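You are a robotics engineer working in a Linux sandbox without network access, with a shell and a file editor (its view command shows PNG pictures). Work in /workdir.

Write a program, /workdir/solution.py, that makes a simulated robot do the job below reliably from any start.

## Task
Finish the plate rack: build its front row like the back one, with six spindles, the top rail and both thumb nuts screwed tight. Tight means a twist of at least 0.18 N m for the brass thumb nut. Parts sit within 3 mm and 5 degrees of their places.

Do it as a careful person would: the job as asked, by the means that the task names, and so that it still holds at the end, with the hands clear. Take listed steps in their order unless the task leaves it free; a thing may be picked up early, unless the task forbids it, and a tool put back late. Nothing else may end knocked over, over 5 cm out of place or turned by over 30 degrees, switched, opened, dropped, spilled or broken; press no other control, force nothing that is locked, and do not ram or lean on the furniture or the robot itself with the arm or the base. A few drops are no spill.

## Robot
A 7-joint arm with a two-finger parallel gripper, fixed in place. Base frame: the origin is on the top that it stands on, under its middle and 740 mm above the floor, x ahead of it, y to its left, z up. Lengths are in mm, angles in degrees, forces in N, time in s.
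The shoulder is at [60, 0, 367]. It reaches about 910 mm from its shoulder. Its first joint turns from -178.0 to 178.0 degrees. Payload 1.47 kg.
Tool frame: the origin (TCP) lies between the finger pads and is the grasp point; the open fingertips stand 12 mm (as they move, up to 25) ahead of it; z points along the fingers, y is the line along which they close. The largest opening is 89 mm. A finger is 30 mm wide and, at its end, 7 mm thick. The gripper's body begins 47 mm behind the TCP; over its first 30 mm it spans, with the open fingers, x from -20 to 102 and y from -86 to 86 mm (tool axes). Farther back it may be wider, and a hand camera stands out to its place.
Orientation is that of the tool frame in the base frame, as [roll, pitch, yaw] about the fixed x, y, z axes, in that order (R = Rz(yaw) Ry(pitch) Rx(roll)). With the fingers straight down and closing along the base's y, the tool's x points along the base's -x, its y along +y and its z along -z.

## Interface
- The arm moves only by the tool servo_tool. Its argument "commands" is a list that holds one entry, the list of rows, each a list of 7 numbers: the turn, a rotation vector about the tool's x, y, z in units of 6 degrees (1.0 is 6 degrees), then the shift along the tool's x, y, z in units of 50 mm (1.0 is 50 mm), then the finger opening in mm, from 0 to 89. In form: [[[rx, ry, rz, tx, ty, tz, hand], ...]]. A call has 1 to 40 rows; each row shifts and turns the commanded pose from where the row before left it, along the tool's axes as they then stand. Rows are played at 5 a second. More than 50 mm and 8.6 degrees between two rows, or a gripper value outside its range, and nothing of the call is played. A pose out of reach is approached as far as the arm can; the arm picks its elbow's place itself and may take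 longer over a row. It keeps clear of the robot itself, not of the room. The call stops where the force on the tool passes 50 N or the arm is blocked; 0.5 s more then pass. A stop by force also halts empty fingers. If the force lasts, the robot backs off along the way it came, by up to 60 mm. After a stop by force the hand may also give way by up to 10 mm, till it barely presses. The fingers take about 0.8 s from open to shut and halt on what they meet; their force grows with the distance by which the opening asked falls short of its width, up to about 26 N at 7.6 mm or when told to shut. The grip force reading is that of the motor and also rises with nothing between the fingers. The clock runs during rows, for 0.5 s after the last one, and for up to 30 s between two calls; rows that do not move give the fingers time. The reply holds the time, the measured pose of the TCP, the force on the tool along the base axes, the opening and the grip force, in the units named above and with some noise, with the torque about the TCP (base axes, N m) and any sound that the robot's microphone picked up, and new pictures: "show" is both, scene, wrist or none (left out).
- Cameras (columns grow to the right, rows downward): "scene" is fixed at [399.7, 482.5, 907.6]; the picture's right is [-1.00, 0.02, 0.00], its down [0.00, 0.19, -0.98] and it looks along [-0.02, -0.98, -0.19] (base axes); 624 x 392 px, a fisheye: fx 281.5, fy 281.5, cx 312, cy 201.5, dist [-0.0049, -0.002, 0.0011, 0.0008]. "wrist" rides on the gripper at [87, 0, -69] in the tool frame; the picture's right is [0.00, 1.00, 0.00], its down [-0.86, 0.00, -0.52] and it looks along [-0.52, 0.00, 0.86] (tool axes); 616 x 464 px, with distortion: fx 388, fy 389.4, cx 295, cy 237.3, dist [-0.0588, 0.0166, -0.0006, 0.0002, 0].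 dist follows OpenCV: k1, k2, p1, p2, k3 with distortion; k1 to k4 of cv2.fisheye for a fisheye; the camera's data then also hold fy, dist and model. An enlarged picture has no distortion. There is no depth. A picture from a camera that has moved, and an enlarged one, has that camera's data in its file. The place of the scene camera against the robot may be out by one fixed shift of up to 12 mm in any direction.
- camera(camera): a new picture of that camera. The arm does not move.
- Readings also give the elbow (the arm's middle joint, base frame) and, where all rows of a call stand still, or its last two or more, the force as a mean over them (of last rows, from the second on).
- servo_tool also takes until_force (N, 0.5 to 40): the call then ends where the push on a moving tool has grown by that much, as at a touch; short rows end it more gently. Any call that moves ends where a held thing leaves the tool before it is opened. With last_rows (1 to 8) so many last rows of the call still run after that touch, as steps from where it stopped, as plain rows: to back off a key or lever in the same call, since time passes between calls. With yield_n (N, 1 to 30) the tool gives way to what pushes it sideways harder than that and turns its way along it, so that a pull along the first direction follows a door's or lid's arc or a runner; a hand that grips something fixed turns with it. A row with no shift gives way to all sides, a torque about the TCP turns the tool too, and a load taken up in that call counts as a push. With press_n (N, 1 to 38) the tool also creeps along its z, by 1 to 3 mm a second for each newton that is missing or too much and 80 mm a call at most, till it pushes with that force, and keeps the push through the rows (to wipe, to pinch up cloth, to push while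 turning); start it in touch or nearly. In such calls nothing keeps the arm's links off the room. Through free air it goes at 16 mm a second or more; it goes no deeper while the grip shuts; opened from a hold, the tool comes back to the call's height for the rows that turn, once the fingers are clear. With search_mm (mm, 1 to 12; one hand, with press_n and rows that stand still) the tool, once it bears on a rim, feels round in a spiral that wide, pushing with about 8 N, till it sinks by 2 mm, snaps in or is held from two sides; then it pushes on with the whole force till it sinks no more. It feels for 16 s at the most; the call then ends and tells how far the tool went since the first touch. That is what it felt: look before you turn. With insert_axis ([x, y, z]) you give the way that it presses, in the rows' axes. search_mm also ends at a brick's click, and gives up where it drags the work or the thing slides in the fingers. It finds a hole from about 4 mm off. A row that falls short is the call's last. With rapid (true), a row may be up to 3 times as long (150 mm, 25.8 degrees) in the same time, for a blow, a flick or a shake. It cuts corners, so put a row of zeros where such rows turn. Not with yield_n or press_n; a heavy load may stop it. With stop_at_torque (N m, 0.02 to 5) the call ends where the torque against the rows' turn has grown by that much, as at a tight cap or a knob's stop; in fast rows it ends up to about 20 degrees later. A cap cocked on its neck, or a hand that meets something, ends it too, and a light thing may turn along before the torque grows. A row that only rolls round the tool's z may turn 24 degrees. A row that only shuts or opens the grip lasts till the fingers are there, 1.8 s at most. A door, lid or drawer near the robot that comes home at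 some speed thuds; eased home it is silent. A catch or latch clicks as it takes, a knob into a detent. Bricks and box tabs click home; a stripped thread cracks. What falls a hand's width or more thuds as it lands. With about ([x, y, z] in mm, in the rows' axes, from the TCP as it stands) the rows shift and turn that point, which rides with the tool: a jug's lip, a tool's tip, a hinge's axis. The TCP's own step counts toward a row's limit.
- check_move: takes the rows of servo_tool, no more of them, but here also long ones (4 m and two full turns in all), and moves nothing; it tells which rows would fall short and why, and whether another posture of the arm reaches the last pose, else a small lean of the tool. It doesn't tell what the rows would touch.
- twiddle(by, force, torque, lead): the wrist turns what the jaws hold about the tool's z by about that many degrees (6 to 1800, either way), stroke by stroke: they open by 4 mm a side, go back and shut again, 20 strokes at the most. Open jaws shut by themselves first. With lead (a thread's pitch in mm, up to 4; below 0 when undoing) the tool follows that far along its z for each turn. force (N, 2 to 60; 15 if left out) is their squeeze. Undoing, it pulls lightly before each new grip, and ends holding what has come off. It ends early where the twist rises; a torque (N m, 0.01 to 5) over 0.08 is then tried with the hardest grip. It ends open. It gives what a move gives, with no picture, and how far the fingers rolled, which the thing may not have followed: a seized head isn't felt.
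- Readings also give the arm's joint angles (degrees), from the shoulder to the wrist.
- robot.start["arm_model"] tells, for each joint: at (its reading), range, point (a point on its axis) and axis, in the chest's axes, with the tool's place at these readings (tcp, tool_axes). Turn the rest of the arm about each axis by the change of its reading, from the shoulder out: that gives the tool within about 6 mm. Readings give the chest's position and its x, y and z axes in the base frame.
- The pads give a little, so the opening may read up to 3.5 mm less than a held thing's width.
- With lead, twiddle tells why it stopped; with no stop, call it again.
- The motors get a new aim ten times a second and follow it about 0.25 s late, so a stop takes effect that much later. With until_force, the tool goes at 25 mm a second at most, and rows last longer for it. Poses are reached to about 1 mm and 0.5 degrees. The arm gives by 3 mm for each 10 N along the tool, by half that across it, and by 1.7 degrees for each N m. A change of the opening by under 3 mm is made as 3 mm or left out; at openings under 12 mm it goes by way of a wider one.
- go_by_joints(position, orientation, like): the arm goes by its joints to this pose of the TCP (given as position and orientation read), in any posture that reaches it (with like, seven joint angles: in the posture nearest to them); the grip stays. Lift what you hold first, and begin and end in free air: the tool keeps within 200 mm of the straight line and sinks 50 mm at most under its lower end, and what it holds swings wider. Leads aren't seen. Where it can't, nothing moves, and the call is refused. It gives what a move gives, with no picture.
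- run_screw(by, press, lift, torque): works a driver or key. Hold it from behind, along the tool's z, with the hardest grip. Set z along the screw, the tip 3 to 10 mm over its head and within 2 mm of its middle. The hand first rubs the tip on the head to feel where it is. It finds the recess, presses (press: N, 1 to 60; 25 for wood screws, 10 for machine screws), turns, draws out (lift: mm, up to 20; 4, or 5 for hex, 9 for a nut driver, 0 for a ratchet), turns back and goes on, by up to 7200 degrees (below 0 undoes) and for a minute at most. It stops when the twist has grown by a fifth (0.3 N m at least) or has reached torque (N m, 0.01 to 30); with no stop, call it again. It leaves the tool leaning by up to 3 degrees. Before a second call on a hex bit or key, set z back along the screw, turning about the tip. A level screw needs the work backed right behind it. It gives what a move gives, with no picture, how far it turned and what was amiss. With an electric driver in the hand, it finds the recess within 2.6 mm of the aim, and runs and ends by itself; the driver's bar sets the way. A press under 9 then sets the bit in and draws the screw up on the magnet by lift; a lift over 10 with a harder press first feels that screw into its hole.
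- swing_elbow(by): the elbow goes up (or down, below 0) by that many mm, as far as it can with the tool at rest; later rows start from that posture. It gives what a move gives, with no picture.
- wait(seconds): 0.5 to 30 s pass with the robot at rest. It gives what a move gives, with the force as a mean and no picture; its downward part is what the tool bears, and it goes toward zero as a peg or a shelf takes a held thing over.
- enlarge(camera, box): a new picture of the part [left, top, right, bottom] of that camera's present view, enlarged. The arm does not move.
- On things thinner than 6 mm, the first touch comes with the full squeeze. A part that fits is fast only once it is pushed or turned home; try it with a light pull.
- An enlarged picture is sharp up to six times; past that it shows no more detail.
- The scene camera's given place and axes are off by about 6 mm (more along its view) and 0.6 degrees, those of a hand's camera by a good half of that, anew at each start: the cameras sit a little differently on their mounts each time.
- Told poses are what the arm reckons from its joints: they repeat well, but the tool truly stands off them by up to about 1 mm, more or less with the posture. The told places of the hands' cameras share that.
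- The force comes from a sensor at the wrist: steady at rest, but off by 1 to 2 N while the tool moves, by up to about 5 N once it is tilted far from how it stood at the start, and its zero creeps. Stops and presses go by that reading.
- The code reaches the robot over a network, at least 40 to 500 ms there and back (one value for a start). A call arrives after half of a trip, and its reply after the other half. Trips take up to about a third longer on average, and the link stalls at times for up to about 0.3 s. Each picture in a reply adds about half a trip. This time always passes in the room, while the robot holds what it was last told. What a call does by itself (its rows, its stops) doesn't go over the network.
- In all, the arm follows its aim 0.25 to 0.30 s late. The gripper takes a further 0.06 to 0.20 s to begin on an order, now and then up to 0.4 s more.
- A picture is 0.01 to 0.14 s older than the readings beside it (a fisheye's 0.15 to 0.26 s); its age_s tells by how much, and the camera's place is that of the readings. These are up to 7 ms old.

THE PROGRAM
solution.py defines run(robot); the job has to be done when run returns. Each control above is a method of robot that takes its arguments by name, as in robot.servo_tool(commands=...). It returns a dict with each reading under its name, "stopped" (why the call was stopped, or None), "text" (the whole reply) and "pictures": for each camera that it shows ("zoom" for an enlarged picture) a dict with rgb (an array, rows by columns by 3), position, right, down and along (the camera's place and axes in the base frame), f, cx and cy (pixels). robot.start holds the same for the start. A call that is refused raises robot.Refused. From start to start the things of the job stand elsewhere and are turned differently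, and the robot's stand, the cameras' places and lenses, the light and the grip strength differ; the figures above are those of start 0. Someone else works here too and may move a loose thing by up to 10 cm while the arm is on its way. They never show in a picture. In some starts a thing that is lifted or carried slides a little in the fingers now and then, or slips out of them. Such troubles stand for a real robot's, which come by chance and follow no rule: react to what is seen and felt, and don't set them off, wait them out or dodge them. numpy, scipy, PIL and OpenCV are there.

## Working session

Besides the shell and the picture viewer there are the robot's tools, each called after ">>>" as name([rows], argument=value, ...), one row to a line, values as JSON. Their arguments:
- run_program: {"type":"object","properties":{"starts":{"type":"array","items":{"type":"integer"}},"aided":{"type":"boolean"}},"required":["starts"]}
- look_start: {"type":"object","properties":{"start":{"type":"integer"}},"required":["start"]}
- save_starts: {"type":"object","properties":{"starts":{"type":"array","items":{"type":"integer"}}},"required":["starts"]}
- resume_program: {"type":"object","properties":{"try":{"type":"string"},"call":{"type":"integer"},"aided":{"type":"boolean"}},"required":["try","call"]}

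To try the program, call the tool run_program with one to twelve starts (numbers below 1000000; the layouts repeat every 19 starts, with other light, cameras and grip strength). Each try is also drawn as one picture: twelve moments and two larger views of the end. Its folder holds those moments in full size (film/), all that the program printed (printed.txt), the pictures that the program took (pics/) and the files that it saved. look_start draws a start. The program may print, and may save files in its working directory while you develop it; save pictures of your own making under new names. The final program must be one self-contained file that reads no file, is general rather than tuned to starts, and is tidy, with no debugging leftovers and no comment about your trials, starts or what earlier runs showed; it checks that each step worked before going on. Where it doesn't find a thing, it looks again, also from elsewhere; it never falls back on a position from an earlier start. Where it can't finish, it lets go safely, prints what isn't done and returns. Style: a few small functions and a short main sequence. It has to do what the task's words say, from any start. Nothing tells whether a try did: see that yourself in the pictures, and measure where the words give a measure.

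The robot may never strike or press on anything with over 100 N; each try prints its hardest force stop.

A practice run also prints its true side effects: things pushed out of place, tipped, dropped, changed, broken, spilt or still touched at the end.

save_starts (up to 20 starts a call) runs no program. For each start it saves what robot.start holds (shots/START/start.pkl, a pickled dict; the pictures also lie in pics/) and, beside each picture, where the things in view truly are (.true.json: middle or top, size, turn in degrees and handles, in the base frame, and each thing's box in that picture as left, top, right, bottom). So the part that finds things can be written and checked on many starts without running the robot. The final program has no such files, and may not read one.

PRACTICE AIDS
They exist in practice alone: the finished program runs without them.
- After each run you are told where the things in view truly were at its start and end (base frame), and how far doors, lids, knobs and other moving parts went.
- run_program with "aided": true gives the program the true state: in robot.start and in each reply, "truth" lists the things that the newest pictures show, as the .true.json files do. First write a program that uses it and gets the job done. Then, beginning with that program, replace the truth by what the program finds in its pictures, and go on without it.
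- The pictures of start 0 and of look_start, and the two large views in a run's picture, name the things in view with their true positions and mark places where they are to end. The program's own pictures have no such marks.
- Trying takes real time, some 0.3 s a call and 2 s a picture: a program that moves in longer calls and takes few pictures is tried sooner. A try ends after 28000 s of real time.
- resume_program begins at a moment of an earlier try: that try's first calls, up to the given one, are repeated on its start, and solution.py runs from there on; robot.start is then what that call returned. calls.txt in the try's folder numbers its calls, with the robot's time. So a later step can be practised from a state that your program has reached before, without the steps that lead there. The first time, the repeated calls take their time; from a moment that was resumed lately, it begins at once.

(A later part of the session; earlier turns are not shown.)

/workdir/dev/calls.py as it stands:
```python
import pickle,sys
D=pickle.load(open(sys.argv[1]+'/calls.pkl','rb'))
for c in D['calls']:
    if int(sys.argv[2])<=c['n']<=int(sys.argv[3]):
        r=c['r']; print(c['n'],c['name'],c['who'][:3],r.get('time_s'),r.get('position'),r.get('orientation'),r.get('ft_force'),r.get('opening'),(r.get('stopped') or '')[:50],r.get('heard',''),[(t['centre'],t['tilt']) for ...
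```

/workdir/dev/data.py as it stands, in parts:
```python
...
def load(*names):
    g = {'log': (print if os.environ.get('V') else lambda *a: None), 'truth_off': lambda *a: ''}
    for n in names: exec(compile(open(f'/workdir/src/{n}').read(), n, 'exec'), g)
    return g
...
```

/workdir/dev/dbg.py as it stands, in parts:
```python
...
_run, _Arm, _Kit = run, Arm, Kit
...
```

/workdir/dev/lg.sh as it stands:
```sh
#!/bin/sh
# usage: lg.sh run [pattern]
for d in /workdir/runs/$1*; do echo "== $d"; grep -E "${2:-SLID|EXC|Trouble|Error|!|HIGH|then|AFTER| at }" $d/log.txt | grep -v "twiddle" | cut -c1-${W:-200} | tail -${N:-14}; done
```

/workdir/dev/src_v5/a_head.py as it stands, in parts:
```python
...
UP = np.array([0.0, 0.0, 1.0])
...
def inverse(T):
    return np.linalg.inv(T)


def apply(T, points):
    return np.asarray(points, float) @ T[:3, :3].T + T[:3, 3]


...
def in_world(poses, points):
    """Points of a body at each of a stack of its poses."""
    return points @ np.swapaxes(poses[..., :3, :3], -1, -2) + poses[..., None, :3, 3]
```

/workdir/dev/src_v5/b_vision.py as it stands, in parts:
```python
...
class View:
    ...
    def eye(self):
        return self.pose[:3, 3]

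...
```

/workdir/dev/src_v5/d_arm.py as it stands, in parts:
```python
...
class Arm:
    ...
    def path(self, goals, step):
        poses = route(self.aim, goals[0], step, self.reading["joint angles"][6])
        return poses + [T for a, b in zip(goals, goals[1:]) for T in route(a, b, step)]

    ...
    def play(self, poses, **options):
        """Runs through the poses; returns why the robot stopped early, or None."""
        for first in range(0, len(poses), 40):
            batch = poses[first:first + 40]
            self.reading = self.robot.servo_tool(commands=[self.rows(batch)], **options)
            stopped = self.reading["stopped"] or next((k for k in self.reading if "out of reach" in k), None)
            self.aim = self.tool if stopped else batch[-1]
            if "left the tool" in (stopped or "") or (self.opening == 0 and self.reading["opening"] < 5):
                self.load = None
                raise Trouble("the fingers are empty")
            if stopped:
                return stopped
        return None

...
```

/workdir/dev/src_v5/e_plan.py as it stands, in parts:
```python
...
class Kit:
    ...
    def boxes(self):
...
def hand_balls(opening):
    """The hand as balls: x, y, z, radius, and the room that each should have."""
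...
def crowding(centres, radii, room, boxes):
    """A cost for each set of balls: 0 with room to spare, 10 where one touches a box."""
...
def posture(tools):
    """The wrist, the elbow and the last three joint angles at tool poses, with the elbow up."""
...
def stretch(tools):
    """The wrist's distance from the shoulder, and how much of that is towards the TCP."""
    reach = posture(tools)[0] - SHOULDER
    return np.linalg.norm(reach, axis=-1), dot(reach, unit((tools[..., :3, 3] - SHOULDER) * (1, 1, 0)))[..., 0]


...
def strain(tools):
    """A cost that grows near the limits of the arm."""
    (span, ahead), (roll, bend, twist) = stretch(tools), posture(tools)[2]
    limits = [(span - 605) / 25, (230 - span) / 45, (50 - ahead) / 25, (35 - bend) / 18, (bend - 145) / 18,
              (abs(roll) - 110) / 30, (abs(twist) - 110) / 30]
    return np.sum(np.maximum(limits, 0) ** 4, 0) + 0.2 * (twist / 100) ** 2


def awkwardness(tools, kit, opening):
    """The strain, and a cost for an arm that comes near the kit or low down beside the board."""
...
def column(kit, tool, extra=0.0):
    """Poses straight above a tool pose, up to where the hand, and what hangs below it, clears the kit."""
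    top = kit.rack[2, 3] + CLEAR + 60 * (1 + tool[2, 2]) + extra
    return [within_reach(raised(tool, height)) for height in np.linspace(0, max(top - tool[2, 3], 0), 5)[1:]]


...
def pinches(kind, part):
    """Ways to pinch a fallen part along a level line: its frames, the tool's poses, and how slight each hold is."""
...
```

```bash
cd /workdir && N=14 W=330 dev/lg.sh 031 "DROP|EXC|TROUBLE|Error|fallen|regrasp " | awk '!seen[substr($0,index($0,"]"))]++'
```

```text
== /workdir/runs/031_start100
[407 550s] TROUBLE the fingers are empty [ -7. -60. 233.] [('rail', [-24.0, -136.0, 19.0], 0, 0), ('nut', [-239.0, -150.0, 8.0], 0, 0), ('nut', [241.0, -151.0, 8.0], 0, 0)]
[444 605s] fallen top rail 0.83 0.83 tilt 0.2 true-seen [-0.7  1.2  0.2] tilt 0
[547 982s] DROP thumb nut [148. -62. 243.]
[548 984s] TROUBLE the fingers are empty [148. -62. 243.] [('rail', [1.0, -60.0, 169.0], 0, 0), ('nut', [-146.0, -60.0, 186.0], -20, 0), ('nut', [278.0, -182.0, 8.0], 60, 0)]
[584 1031s] fallen thumb nut 0.77 0.83 tilt 2.1 true-seen [-0.4  0.6 -0.1] tilt 0
[588 1037s] TROUBLE the thumb nut is out of reach [ 401. -124.  244.] [('rail', [0.0, -60.0, 169.0], 0, 0), ('nut', [-147.0, -61.0, 186.0], -20, 0), ('nut', [278.0, -182.0, 8.0], 60, 0)]
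[621 1084s] fallen thumb nut 0.74 0.75 tilt 1.8 true-seen [-0.4  0.6 -0. ] tilt 0
[625 1090s] TROUBLE the thumb nut is out of reach [ 400. -124.  245.] [('rail', [0.0, -60.0, 169.0], 0, 0), ('nut', [-147.0, -61.0, 186.0], -20, 0), ('nut', [277.0, -182.0, 8.0], 60, 0)]
[660 1139s] fallen thumb nut 0.79 0.82 tilt 1.5 true-seen [-0.3  0.7  0.2] tilt 0
[664 1144s] TROUBLE the thumb nut is out of reach [ 400. -123.  245.] [('rail', [0.0, -60.0, 169.0], 0, 0), ('nut', [-147.0, -61.0, 186.0], -20, 0), ('nut', [278.0, -182.0, 8.0], 60, 0)]
[700 1194s] fallen thumb nut 0.77 0.78 tilt 1.8 true-seen [-0.4  0.6  0.2] tilt 0
[704 1200s] TROUBLE the thumb nut is out of reach [ 400. -123.  246.] [('rail', [0.0, -61.0, 169.0], 0, 0), ('nut', [-147.0, -61.0, 186.0], -20, 0), ('nut', [277.0, -182.0, 8.0], 60, 0)]
[739 1249s] fallen thumb nut 0.82 0.81 tilt 1.2 true-seen [-0.4  0.6  0.2] tilt 0
[743 1254s] TROUBLE the thumb nut is out of reach [ 400. -124.  246.] [('rail', [0.0, -61.0, 169.0], 0, 0), ('nut', [-147.0, -61.0, 186.0], -20, 0), ('nut', [277.0, -182.0, 8.0], 60, 0)]
== /workdir/runs/031_start101
[2201 3286s] fallen top rail 0.26 0.2 tilt 53.8 true-seen [ 9.  -2.8 13.6] tilt 90
[2233 3334s] fallen top rail 0.25 0.13 tilt 70.1 true-seen [-157.9   -4.8 -161.9] tilt 90
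[2247 3354s] fallen top rail 0.25 0.23 tilt 27.6 true-seen [ -1.9 -93.2   0.3] tilt 90
[2274 3397s] fallen top rail 0.26 0.24 tilt 29.1 true-seen [-0.8 76.9 -7.6] tilt 90
[2290 3419s] fallen top rail 0.22 0.18 tilt 33.8 true-seen [-10.9  75.3  24.8] tilt 90
[2328 3481s] fallen top rail 0.25 0.19 tilt 43.6 true-seen [-12.7 -17.4  17.5] tilt 90
[2342 3501s] fallen top rail 0.14 0.12 tilt 43.0 true-seen [  8.1 158.3  16.4] tilt 90
[2368 3544s] fallen top rail 0.29 0.21 tilt 38.3 true-seen [ -0.9  24.4 -10.2] tilt 90
[2384 3567s] fallen top rail 0.19 0.19 tilt 1.9 true-seen [-181.8   17.5 -180.8] tilt 90
[2416 3614s] fallen top rail 0.2 0.2 tilt 5.0 true-seen [ 9.  16.6 25.3] tilt 90
[2432 3637s] fallen top rail 0.18 0.11 tilt 56.3 true-seen [ 11.  -24.9  23. ] tilt 90
[2463 3684s] fallen top rail 0.14 0.12 tilt 54.2 true-seen [-183.    -9.  -170.5] tilt 90
[2477 3704s] fallen top rail 0.26 0.23 tilt 28.6 true-seen [ -0.7 -58.5   1. ] tilt 90
[2477 3704s] TROUBLE the top rail was not found [-62. -41. 255.] [('rail', [-25.0, -103.0, 14.0], -2, 90), ('nut', [-240.0, -150.0, 8.0], 0, 0), ('nut', [239.0, -151.0, 8.0], 0, 0)]
== /workdir/runs/031_start102
[1434 2209s] fallen top rail 0.28 0.18 tilt 73.9 true-seen [ 15.4 -40.4  25.4] tilt 89
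[1447 2230s] fallen top rail 0.21 0.12 tilt 60.0 true-seen [ 378.1 -188.2   22.1] tilt 89
[1468 2268s] fallen top rail 0.64 0.12 tilt 89.5 true-seen [367.9 -21.1  51.9] tilt 89
[1469 2272s] TROUBLE the top rail is out of reach [ -88. -425.  248.] [('rail', [-24.0, -133.0, 23.0], 11, 89), ('nut', [-240.0, -150.0, 9.0], 0, 0), ('nut', [241.0, -149.0, 9.0], 0, 0)]
[1523 2345s] fallen top rail 0.23 0.14 tilt 3.0 true-seen [ 11.2 -44.3   6.3] tilt 89
[1539 2368s] fallen top rail 0.25 0.19 tilt 30.9 true-seen [ 3.1 -4.8  1.5] tilt 89
[1566 2413s] fallen top rail 0.24 0.21 tilt 42.5 true-seen [-24.5  77.9   6.4] tilt 89
[1582 2436s] fallen top rail 0.22 0.2 tilt 4.6 true-seen [-15.4  49.3   1.3] tilt 89
[1614 2487s] fallen top rail 0.3 0.26 tilt 7.0 true-seen [-195.5   43.7 -145.2] tilt 89
[1630 2512s] fallen top rail 0.35 0.14 tilt 71.2 true-seen [-187.5  -18.7 -155.3] tilt 89
[1657 2558s] fallen top rail 0.22 0.23 tilt 30.9 true-seen [ 386.7 -185.5   35.9] tilt 89
[1671 2578s] fallen top rail 0.26 0.15 tilt 61.9 true-seen [  3.  -45.6  34.9] tilt 89
[1693 2616s] fallen top rail 0.63 0.12 tilt 89.5 true-seen [367.6 -19.5  51.7] tilt 89
[1694 2619s] TROUBLE the top rail is out of reach [ -88. -426.  249.] [('rail', [-24.0, -132.0, 23.0], 11, 89), ('nut', [-240.0, -150.0, 9.0], 0, 0), ('nut', [241.0, -149.0, 9.0], 0, 0)]
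== /workdir/runs/031_start103
[335 479s] regrasp options 6 18
[335 479s] TROUBLE the fallen spindle is out of reach [185. -96. 252.] [('spindle', [89.0, -106.0, 32.0], -169, 87), ('rail', [0.0, -154.0, 19.0], 0, 0), ('nut', [-221.0, -164.0, 8.0], 84, 0), ('nut', [240.0, -149.0, 8.0], 0, 0)]
[363 522s] fallen spindle 0.58 0.16 tilt 87.4 true-seen [ 0.4 -0.1 -1.3] tilt 87
[364 529s] regrasp options 4 12
[364 529s] TROUBLE the fallen spindle is out of reach [184. -96. 252.] [('spindle', [89.0, -106.0, 32.0], -169, 87), ('rail', [0.0, -154.0, 19.0], 0, 0), ('nut', [-221.0, -164.0, 8.0], 84, 0), ('nut', [240.0, -149.0, 8.0], 0, 0)]
[392 572s] fallen spindle 0.59 0.17 tilt 87.1 true-seen [ 0.1 -0.2 -1. ] tilt 87
[393 578s] TROUBLE the fallen spindle is out of reach [185. -96. 253.] [('spindle', [89.0, -106.0, 32.0], -169, 87), ('rail', [0.0, -155.0, 19.0], 0, 0), ('nut', [-221.0, -164.0, 8.0], 84, 0), ('nut', [241.0, -149.0, 8.0], 0, 0)]
[421 622s] fallen spindle 0.58 0.17 tilt 87.1 true-seen [-0.2 -0.2 -1.4] tilt 87
[422 628s] regrasp options 5 15
[422 628s] TROUBLE the fallen spindle is out of reach [185. -97. 254.] [('spindle', [89.0, -105.0, 32.0], -169, 87), ('rail', [0.0, -154.0, 19.0], 0, 0), ('nut', [-221.0, -164.0, 8.0], 84, 0), ('nut', [241.0, -149.0, 8.0], 0, 0)]
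[450 671s] fallen spindle 0.53 0.18 tilt 87.7 true-seen [ 0.3  0.1 -1.4] tilt 87
[451 677s] TROUBLE the fallen spindle is out of reach [184. -97. 253.] [('spindle', [89.0, -106.0, 32.0], -169, 87), ('rail', [0.0, -154.0, 19.0], 0, 0), ('nut', [-221.0, -164.0, 8.0], 84, 0), ('nut', [240.0, -149.0, 8.0], 0, 0)]
== /workdir/runs/031_start104
[509 918s] TROUBLE the fingers are empty [149. -62. 243.] [('rail', [-0.0, -60.0, 170.0], 1, 0), ('nut', [-146.0, -61.0, 187.0], -165, 0), ('nut', [203.0, -72.0, 9.0], 98, 180)]
[546 966s] fallen thumb nut 0.71 0.73 tilt 178.8 true-seen [-0.3 -0.4  0.3] tilt 180
[547 972s] regrasp options 10 8
[548 972s] regrasp 17.3 4.8 4.5 leans [-30, 50] tip at [10.2 -0.   8.1] rest [247.2  72.4  37.8] 100 [  31.   83. -154.]
[604 1080s] fallen thumb nut 0.7 0.32 tilt 117.7 true-seen [ 0.4 -0.1 -0.8] tilt 116
[605 1085s] regrasp options 135 342
[606 1085s] regrasp 1.1 1.1 1.1 leans [-15, -43] tip at [ 0.9  0.  23.3] rest [242.6   5.4  35.9] 90 [16. 75. 13.]
[648 1161s] fallen thumb nut 0.57 0.31 tilt 90.1 true-seen [-0.2 -0.1  0.8] tilt 90
[649 1166s] regrasp options 108 9
[650 1166s] regrasp 11.5 5.2 1.5 leans [-15, 60] tip at [ 8.4  0.  18.6] rest [-201.  -152.7    1.9] 15 [-51.  88. 137.]
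[689 1250s] fallen thumb nut 0.82 0.84 tilt 1.5 true-seen [-0.2  0.4  0.7] tilt 0
[703 1274s] DROP thumb nut [-202. -155.   87.]
[704 1276s] TROUBLE the fingers are empty [-202. -155.   87.] [('rail', [-0.0, -60.0, 170.0], 1, 0), ('nut', [-146.0, -61.0, 187.0], -165, 0), ('nut', [-204.0, -156.0, 9.0], 146, 0)]
[736 1320s] fallen thumb nut 0.83 0.82 tilt 1.0 true-seen [0.6 0.7 0.8] tilt 0
== /workdir/runs/031_start107
[211 258s] DROP spindle [ 76. -23. 192.]
[280 347s] DROP top rail [ -1. -60. 233.]
[281 348s] TROUBLE the fingers are empty [ -1. -60. 233.] [('rail', [-5.0, -109.0, 8.0], 0, 0), ('nut', [-257.0, -142.0, 7.0], 67, 0), ('nut', [240.0, -151.0, 7.0], 0, 0)]
[315 398s] fallen top rail 0.86 0.85 tilt 0.6 true-seen [ 0.   0.5 -0.3] tilt 0
[316 404s] TROUBLE the top rail is out of reach [ -71. -120.  255.] [('rail', [-5.0, -109.0, 8.0], 0, 0), ('nut', [241.0, -150.0, 7.0], 0, 0)]
[353 458s] fallen top rail 0.87 0.87 tilt 0.6 true-seen [ 0.   0.5 -0.8] tilt 0
[354 464s] TROUBLE the top rail is out of reach [ -72. -121.  256.] [('rail', [-5.0, -109.0, 8.0], 0, 0), ('nut', [240.0, -150.0, 7.0], 0, 0)]
[386 514s] fallen top rail 0.85 0.85 tilt 0.1 true-seen [ 0.1  0.5 -0.5] tilt 0
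[387 520s] TROUBLE the top rail is out of reach [ -72. -121.  255.] [('rail', [-5.0, -109.0, 8.0], 0, 0), ('nut', [240.0, -151.0, 7.0], 0, 0)]
[419 569s] fallen top rail 0.87 0.87 tilt 0.3 true-seen [ 0.1  0.5 -0.5] tilt 0
[420 574s] TROUBLE the top rail is out of reach [ -70. -120.  255.] [('rail', [-5.0, -109.0, 8.0], 0, 0), ('nut', [240.0, -150.0, 7.0], 0, 0)]
[454 626s] fallen top rail 0.86 0.86 tilt 0.6 true-seen [ 0.1  0.2 -0.7] tilt 0
[455 632s] TROUBLE the top rail is out of reach [ -70. -121.  255.] [('rail', [-5.0, -109.0, 8.0], 0, 0), ('nut', [241.0, -150.0, 7.0], 0, 0)]
== /workdir/runs/031_start108
[245 352s] fallen spindle 0.58 0.18 tilt 87.2 true-seen [ 0.5  0.6 -0.2] tilt 87
[246 358s] regrasp options 219 480
[247 358s] regrasp 3.8 3.5 0.7 leans [-30, 57] tip at [ 7.2  0.  98.5] rest [-239.8   64.    -0.1] 0 [-76.  52. 119.]
[292 458s] fallen spindle 0.24 0.23 tilt 84.4 true-seen [-23.8 -52.1  93.5] tilt 0
[306 485s] fallen spindle 0.66 0.64 tilt 0.1 true-seen [ 1.2 -0.1 -1.1] tilt 0
[413 639s] DROP top rail [-19. -98. 237.]
[414 642s] TROUBLE the fingers are empty [ -6. -60. 232.] [('rail', [-26.0, -160.0, 19.0], 9, 0), ('nut', [240.0, -149.0, 8.0], 0, 0)]
[451 701s] fallen top rail 0.82 0.81 tilt 0.1 true-seen [0.3 0.6 0.1] tilt 0
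[528 1002s] DROP thumb nut [149. -63. 244.]
[529 1004s] TROUBLE the fingers are empty [149. -63. 244.] [('rail', [-1.0, -59.0, 169.0], 0, 0), ('nut', [-147.0, -60.0, 186.0], -111, 0), ('nut', [196.0, -76.0, 8.0], 30, 0)]
[565 1054s] fallen thumb nut 0.86 0.87 tilt 1.1 true-seen [ 0.7 -0.3 -0.7] tilt 0
[576 1076s] DROP thumb nut [207. -77.  92.]
[577 1078s] TROUBLE the fingers are empty [207. -77.  92.] [('rail', [-0.0, -59.0, 169.0], 0, 0), ('nut', [196.0, -77.0, 8.0], 27, 0)]
[610 1128s] fallen thumb nut 0.84 0.84 tilt 1.2 true-seen [ 1.   0.2 -1. ] tilt 0
== /workdir/runs/031_start110
[193 250s] DROP spindle [ 76. -22. 191.]
[258 338s] DROP top rail [ -1. -61. 233.]
[259 340s] TROUBLE the fingers are empty [ -1. -61. 233.] [('rail', [-1.0, -123.0, 17.0], -2, 153), ('nut', [-240.0, -150.0, 8.0], 0, 0), ('nut', [241.0, -149.0, 8.0], 0, 0)]
[291 391s] fallen top rail 0.78 0.36 tilt 27.1 true-seen [-0.6 -0.2 -0. ] tilt 153
[292 397s] TROUBLE the top rail is out of reach [ -64. -128.  255.] [('rail', [-1.0, -123.0, 17.0], -2, 153), ('nut', [-240.0, -150.0, 8.0], 0, 0), ('nut', [241.0, -149.0, 8.0], 0, 0)]
[324 450s] fallen top rail 0.8 0.4 tilt 27.5 true-seen [-0.8 -0.2  0.3] tilt 153
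[325 456s] TROUBLE the top rail is out of reach [ -65. -128.  255.] [('rail', [-1.0, -123.0, 17.0], -2, 153), ('nut', [-240.0, -150.0, 8.0], 0, 0), ('nut', [241.0, -149.0, 8.0], 0, 0)]
[363 514s] fallen top rail 0.8 0.4 tilt 26.9 true-seen [-0.5 -0.2  0.1] tilt 153
[364 520s] TROUBLE the top rail is out of reach [ -65. -127.  255.] [('rail', [-1.0, -123.0, 17.0], -2, 153), ('nut', [-240.0, -150.0, 8.0], 0, 0), ('nut', [241.0, -149.0, 8.0], 0, 0)]
[395 572s] fallen top rail 0.79 0.37 tilt 27.3 true-seen [-0.7 -0.2  0.3] tilt 153
[396 578s] TROUBLE the top rail is out of reach [ -63. -128.  255.] [('rail', [-1.0, -123.0, 17.0], -2, 153), ('nut', [-240.0, -150.0, 8.0], 0, 0), ('nut', [241.0, -149.0, 8.0], 0, 0)]
[429 632s] fallen top rail 0.82 0.37 tilt 26.9 true-seen [-0.7 -0.1  0.3] tilt 153
[430 637s] TROUBLE the top rail is out of reach [ -64. -126.  254.] [('rail', [-1.0, -123.0, 17.0], -2, 153), ('nut', [-240.0, -150.0, 8.0], 0, 0), ('nut', [241.0, -149.0, 8.0], 0, 0)]
```

```bash
cd /workdir && cat dev/show.py; python dev/calls.py '031_start110' 280 292 | cut -c1-150; python dev/calls.py '031_start103' 322 335 | cut -c1-150
```

```text
import sys; sys.path.insert(0,'dev')
from data import *
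ims=[]
for a in sys.argv[1:]:
    run,ns=a.split(':'); S={s.n:s for s in shots(glob.glob('runs/'+run)[0])}
    ims+=[label(S[k].load().rgb,f"{run} {k}") for n in ns.split(",") for k in [min(S,key=lambda k:abs(k-int(n)))]]
sheet(ims,4,w=460,h=345)Traceback (most recent call last):
  File "/workdir/dev/calls.py", line 2, in <module>
    D=pickle.load(open(sys.argv[1]+'/calls.pkl','rb'))
                  ~~~~^^^^^^^^^^^^^^^^^^^^^^^^^^^^^^^
FileNotFoundError: [Errno 2] No such file or directory: '031_start110/calls.pkl'
Traceback (most recent call last):
  File "/workdir/dev/calls.py", line 2, in <module>
    D=pickle.load(open(sys.argv[1]+'/calls.pkl','rb'))
                  ~~~~^^^^^^^^^^^^^^^^^^^^^^^^^^^^^^^
FileNotFoundError: [Errno 2] No such file or directory: '031_start103/calls.pkl'
```

```bash
cd /workdir && rm -f pics/m.png; python dev/show.py '031_start110:281,287,291' '031_start101:400' '031_start102:1523' '031_start103:335,328' '031_start100:584'; ls pics/m.png
```

```text
pics/m.png
```

View /workdir/pics/m.png

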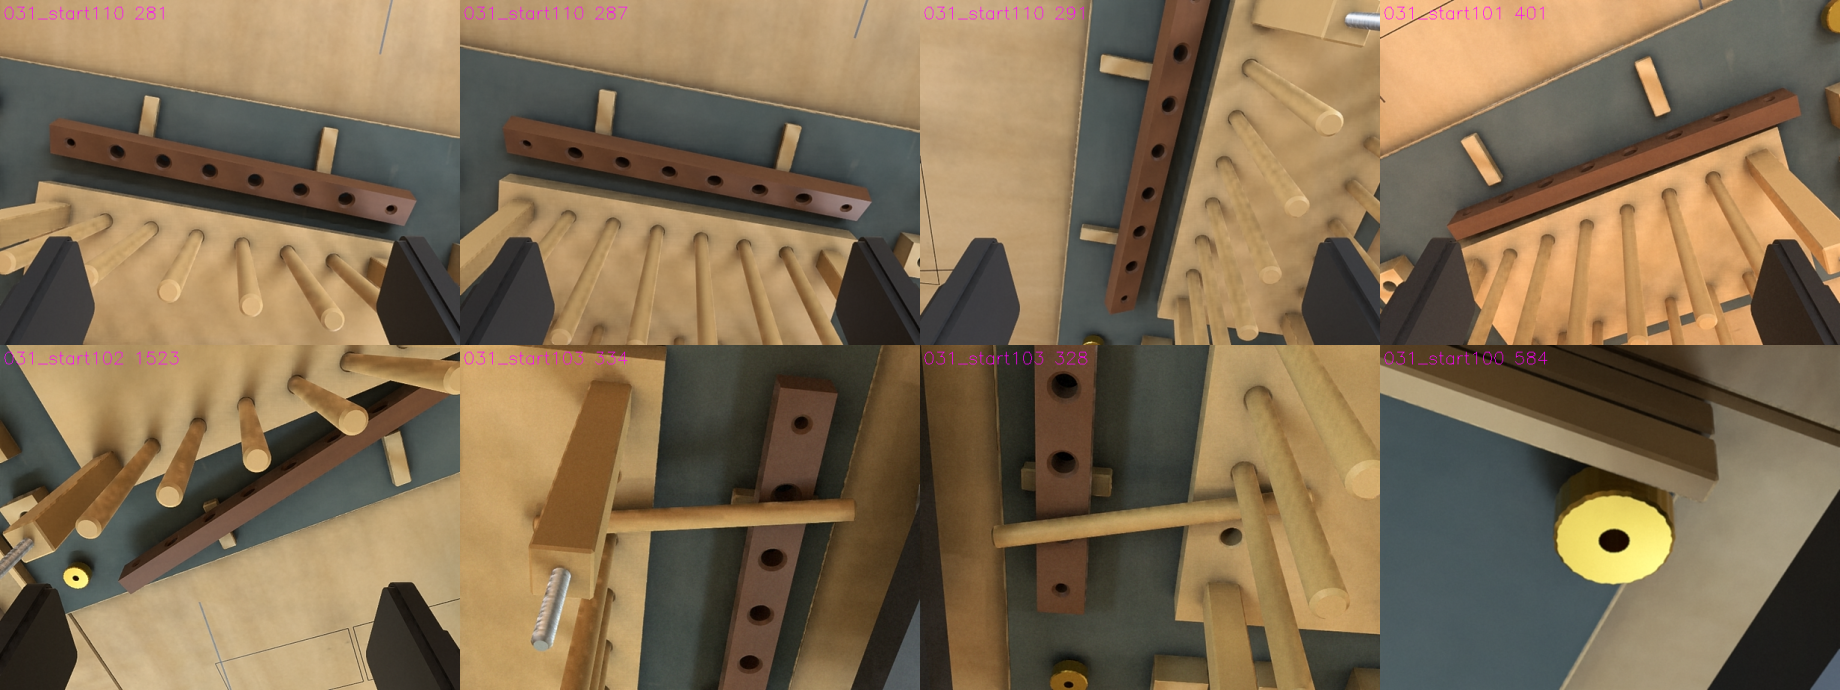

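```bash
cd /workdir && cat > dev/t46.py <<'E'
"""offline planning on a recorded state"""
import sys,pickle,glob,time,numpy as np
sys.path.insert(0,'/workdir'); import solution as S; from solution import *
def live(v):
    if isinstance(v,str) and v[:1]=='@': return getattr(S,v[1:])
    if isinstance(v,(list,tuple)): return type(v)(live(x) for x in v)
    if isinstance(v,dict): return {live(a):live(b) for a,b in v.items()}
    return v
class Fake(S._Arm):
    def __init__(s,c,mount):
        s.reading=c['r']; s.aim=s.tool; s.mount=mount; s.opening=89; s.correction=np.eye(4); s.load=None
    def can_reach(s,goals):
        P=np.array(s.path(goals,45)); sp,ah=stretch(P); r,b,t=posture(P)[2]
        return sp.max()<640 and sp.min()>140 and b.min()>5 and b.max()<175
def state(run,n):
    D=pickle.load(open(glob.glob('/workdir/runs/'+run)[0]+'/calls.pkl','rb'))
    c=[c for c in D['calls'] if c['n']<=n and 'position' in c['r'] and 'joint angles' in c['r']][-1]
    k=[c for c in D['calls'] if c['n']<=n][-1]['kit']
    kit=S._Kit(k['rack']); vars(kit).update(live(k)); return Fake(c,D['mount']),kit,D
if __name__=='__main__':
    arm,kit,D=state('031_start103',340)
    print([ (k.name,apply(inverse(kit.rack),T[:3,3]).round()) for k,T in kit.fallen])
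    part=kit.fallen[0][1]; kit.fallen=[]; arm.opening=23
    fr,g,sl=pinches(Spindle,part); c=sl+awkwardness(g,kit,23)
    for k in np.argsort(c)[:12]:
        balls=hand_balls(23); way=[*column(kit,g[k])[::-1],g[k]]
        cen=in_world(np.array(arm.path(way,10)),balls[:,:3])
        print(round(c[k],1),'strain',strain(g[k]).round(1),'tip',apply(inverse(kit.rack),apply(g[k],UP*25)).round(),'z',g[k][:3,2].round(2),stretch(g[k]),np.round(posture(g[k])[2]),'path',crowding(cen,*balls[:,3:].T,kit.boxes()).max().round(1))
    print([x['r'].get('text','')[:200] for x in D['calls'] if 333<=x['n']<=336])
E
python dev/t46.py
```

```text
[]Traceback (most recent call last):
  File "/workdir/dev/t46.py", line 23, in <module>
    part=kit.fallen[0][1]; kit.fallen=[]; arm.opening=23
         ~~~~~~~~~~^^^
IndexError: list index out of range
```

```bash
cd /workdir && sed -i 's/part=kit.fallen\[0\]\[1\]; kit.fallen=\[\]/part=kit.suspect/; s/031_start103.,340/031_start103'"'"',335/' dev/t46.py && python dev/t46.py
```

```text
[]
10.6 strain 9.0 tip [ 104. -179.   30.] z [ 0. -0. -1.] (np.float64(194.79970784457748), array(188.)) [ -0.   4. -10.] path 181.7
10.6 strain 8.6 tip [ 104. -179.   32.] z [ 0. -0. -1.] (np.float64(194.4122662259759), array(188.)) [ -0.   5. -10.] path 181.7
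12.2 strain 10.6 tip [ 106. -189.   30.] z [ 0. -0. -1.] (np.float64(185.3335417104582), array(178.2)) [ -0.   3. -11.] path 196.2
12.4 strain 8.1 tip [ 104. -179.   33.] z [ 0. -0. -1.] (np.float64(194.03564709070014), array(188.)) [ -0.   5. -10.] path 181.7
12.5 strain 10.1 tip [ 106. -189.   32.] z [ 0. -0. -1.] (np.float64(184.92626845780762), array(178.2)) [ -0.   4. -11.] path 189.3
12.5 strain 11.3 tip [ 106. -189.   28.] z [ 0. -0. -1.] (np.float64(185.89401345720137), array(178.2)) [ -0.   3. -11.] path 204.4
14.5 strain 7.8 tip [ 102. -169.   30.] z [ 0. -0. -1.] (np.float64(204.32721157596973), array(197.9)) [-0.  5. -9.] path 251.2
14.7 strain 8.1 tip [ 102. -169.   30.] z [ 0. -0. -1.] (np.float64(204.53745096025045), array(197.8)) [-0.  5. -9.] path 251.1
14.8 strain 12.4 tip [ 106. -189.   25.] z [ 0. -0. -1.] (np.float64(186.77172717960332), array(178.2)) [ -0.   2. -11.] path 214.8
14.8 strain 7.4 tip [ 102. -169.   32.] z [ 0. -0. -1.] (np.float64(203.9578693583508), array(197.9)) [-0.  5. -9.] path 251.2
15.1 strain 7.7 tip [ 102. -169.   31.] z [ 0. -0. -1.] (np.float64(204.16177171503944), array(197.8)) [-0.  5. -9.] path 251.1
16.3 strain 14.0 tip [ 106. -189.   21.] z [ 0. -0. -1.] (np.float64(188.01011458488136), array(178.2)) [ -0.   1. -11.] path 220.4
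['time_s: 472.7\nposition: [256.7, -74.9, 265.4]\norientation: [179.9, 2.0, -83.0]\nft_force: [-0.3, 0.1, 0.5]\nmean force: [-0.45, 0.12, 0.39]\nft_torque: [0.0, -0.05, 0.01]\nopening: 88.9\nfinger_force: 0.1\n', '2.19 times; it has an f, cx and cy of its own', 'time_s: 479.1\nposition: [256.6, -75.0, 265.2]\norientation: [179.9, 2.0, -83.4]\nft_force: [-0.2, -0.1, 0.5]\nmean force: [-0.24, -0.05, 0.5]\nft_torque: [0.03, -0.04, 0.01]\nopening: 22.9\nfinger_force: 0.', 'time_s: 482.3\nposition: [256.6, -75.0, 265.2]\norientation: [179.9, 2.0, -83.4]\nft_force: [-0.3, -0.1, 0.5]\nmean force: [-0.23, -0.1, 0.51]\nft_torque: [0.03, -0.05, 0.01]\nopening: 22.9\nfinger_force: 0.']
```

```bash
cd /workdir && grep -H -E "left the tool|AFTER" runs/0[012]*/log.txt runs/030*/log.txt 2>/dev/null | grep -v -E "runs/02[5679]_" | cut -c1-260 | sed 's/the commanded pose is now the measured one//; s/servo_tool//; s/the held thing left the tool//' | head -40
```

```text
runs/015_start0/log.txt:[137 201s]   !  ['play', 'move', 'fit_spindle'] stopped in row 8: ;  {} [575.5, 225.8, 359.2] 0.0 [29.1, 17.5, -6.7, 89.4, 2.4, 73.6, 2.4]
runs/015_start0/log.txt:<run_path>.Trouble: the arm was stopped: stopped in row 8: ; 
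runs/015_start17/log.txt:[157 293s]   !  ['play', 'move', 'fit_rail'] stopped in row 6: ;  {'heard': 'thud'} [260.1, 438.8, 240.8] 0.0 [74.2, 16.0, -7.4, 109.9, -2.7, 65.1, -22.9]
runs/015_start17/log.txt:<run_path>.Trouble: the arm was stopped: stopped in row 6: ; 
runs/015_start18/log.txt:[94 155s]   !  ['play', 'move', 'fit_spindle'] stopped in row 9: ;  {} [339.0, -40.1, 239.9] 0.0 [4.8, -22.2, -7.5, 152.4, -11.7, 60.5, -30.4]
runs/015_start18/log.txt:<run_path>.Trouble: the arm was stopped: stopped in row 9: ; 
runs/015_start9/log.txt:[50 82s]   !  ['play', 'move', 'fit_spindle'] stopped in row 7: ;  {} [590.4, -369.5, 240.3] 0.0 [-32.0, 30.4, -2.6, 93.6, -2.0, 44.0, 14.4]
runs/015_start9/log.txt:<run_path>.Trouble: the arm was stopped: stopped in row 7: ; 
runs/016_start0/log.txt:[87 136s]   !  ['play', 'move', 'fit_spindle'] stopped in row 10: ;  {} [541.6, -118.4, 322.7] 0.0 [7.0, 5.9, -21.6, 111.0, 2.3, 63.9, 21.9]
runs/016_start0/log.txt:<run_path>.Trouble: the arm was stopped: stopped in row 10: ; 
runs/016_start0/log.txt:[88 140s] AFTER [([286.0, -168.0, 126.0], -144.0, 90)]
runs/017_start12/log.txt:[69 123s] AFTER [([-19.0, -22.0, 28.0], 79, 90)]
runs/017_start12/log.txt:[88 155s] AFTER [([-19.0, -22.0, 28.0], 79, 90), ([-201.0, -79.0, 6.0], -3, 90)]
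runs/017_start12/log.txt:[129 227s] AFTER [([-19.0, -22.0, 28.0], 79, 90), ([-201.0, -79.0, 6.0], -3, 90), ([136.0, 15.0, 28.0], -102, 90)]
runs/017_start12/log.txt:[147 258s] AFTER [([-19.0, -22.0, 28.0], 79, 90), ([-201.0, -79.0, 6.0], -3, 90), ([136.0, 15.0, 28.0], -102, 90), ([76.0, -29.0, 28.0], -101, 90)]
runs/017_start16/log.txt:[71 123s] AFTER [([-74.0, -26.0, 28.0], 79, 90)]
runs/017_start16/log.txt:[91 154s] AFTER [([-75.0, -37.0, 28.0], 259, 90), ([-119.0, 9.0, 28.0], 265, 90)]
runs/017_start16/log.txt:[135 229s] AFTER [([-75.0, -37.0, 28.0], 259, 90), ([-119.0, 9.0, 28.0], 265, 90), ([213.0, -47.0, 6.0], -1, 90)]
runs/017_start16/log.txt:[152 257s] AFTER [([-75.0, -37.0, 28.0], 259, 90), ([-119.0, 9.0, 28.0], 265, 90), ([36.0, 14.0, 28.0], 82, 90), ([213.0, -47.0, 6.0], -1, 90)]
runs/017_start5/log.txt:[74 125s] AFTER [([-29.0, -19.0, 28.0], -285, 90)]
runs/017_start5/log.txt:[94 155s] AFTER [([-29.0, -19.0, 28.0], -285, 90), ([-185.0, -51.0, 6.0], -353, 90)]
runs/017_start5/log.txt:[103 170s] AFTER [([430.0, -312.0, 42.0], -105.0, 90), ([587.0, -281.0, 20.0], -173.0, 90)]
runs/017_start7/log.txt:[66 136s] AFTER [([-44.0, -24.0, 30.0], 253, 90)]
runs/017_start7/log.txt:[83 168s] AFTER [([-117.0, 40.0, 30.0], 84, 90), ([-38.0, -1.0, 30.0], 73, 90)]
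runs/017_start7/log.txt:[122 250s] AFTER [([-117.0, 40.0, 30.0], 85, 90), ([-44.0, -29.0, 30.0], 76, 90), ([-8.0, 26.0, 30.0], -78, 90)]
runs/017_start7/log.txt:[142 286s] AFTER [([-117.0, 40.0, 30.0], 85, 90), ([-44.0, -29.0, 30.0], 76, 90), ([135.0, -6.0, 30.0], 90, 90), ([-8.0, 26.0, 30.0], -78, 90)]
runs/022_start28/log.txt:[256 399s]   !  ['play', 'move', 'put_on_top'] stopped in row 7: ;  {} [663.0, -205.2, 103.7] 0.0 
runs/022_start28/log.txt:<run_path>.Trouble: the arm was stopped: stopped in row 7: ; 
runs/022_start28/log.txt:[267 413s] AFTER [('rail', [-1.0, -60.0, 169.0], 0, 0), ('nut', [-237.0, -164.0, 8.0], -149, 0), ('nut', [240.0, -151.0, 8.0], 0, 0)]
runs/024_start33/log.txt:[222 371s]   !  ['play', 'move', 'carry_spindle'] stopped in row 5: ;  {} [269.8, -318.8, 209.5] 0.0 
runs/024_start33/log.txt:[236 391s] AFTER [('spindle', [212.0, 70.0, 6.0], -180, 90), ('rail', [-2.0, -155.0, 19.0], 0, 0), ('nut', [-259.0, -158.0, 8.0], 103, 0), ('nut', [239.0, -151.0, 8.0], 0, 0)]
runs/028_start46/log.txt:[300 456s]   !  ['play', 'move', 'put_on_top'] stopped in row 5: ;  {'heard': 'thud'} [199.4, 350.1, 202.2] 0.0 
runs/028_start46/log.txt:[312 472s] AFTER [('rail', [-0.0, -60.0, 169.0], 0, 0), ('nut', [-193.0, -142.0, 8.0], 154, 180), ('nut', [240.0, -150.0, 8.0], 0, 0)]
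runs/028_start47/log.txt:[362 632s]   !  ['play', 'move', 'put_on_top'] stopped in row 4: ;  {'heard': 'thud'} [188.0, -283.9, 186.6] 0.0 
runs/028_start47/log.txt:[376 648s] AFTER [('rail', [-0.0, -60.0, 169.0], 0, 0), ('nut', [-146.0, -61.0, 186.0], -168, 0), ('nut', [239.0, -133.0, 8.0], 2, 0)]
runs/030_start46/log.txt:[53 92s]   !  ['play', 'move', 'carry_spindle'] stopped in row 4: ;  {} [347.7, 269.3, 217.7] 0.0 
runs/030_start47/log.txt:[297 399s]   !  ['play', 'move', 'put_on_top'] stopped in row 9: ;  {'heard': 'thud'} [642.1, -245.3, 259.0] 0.0 
```

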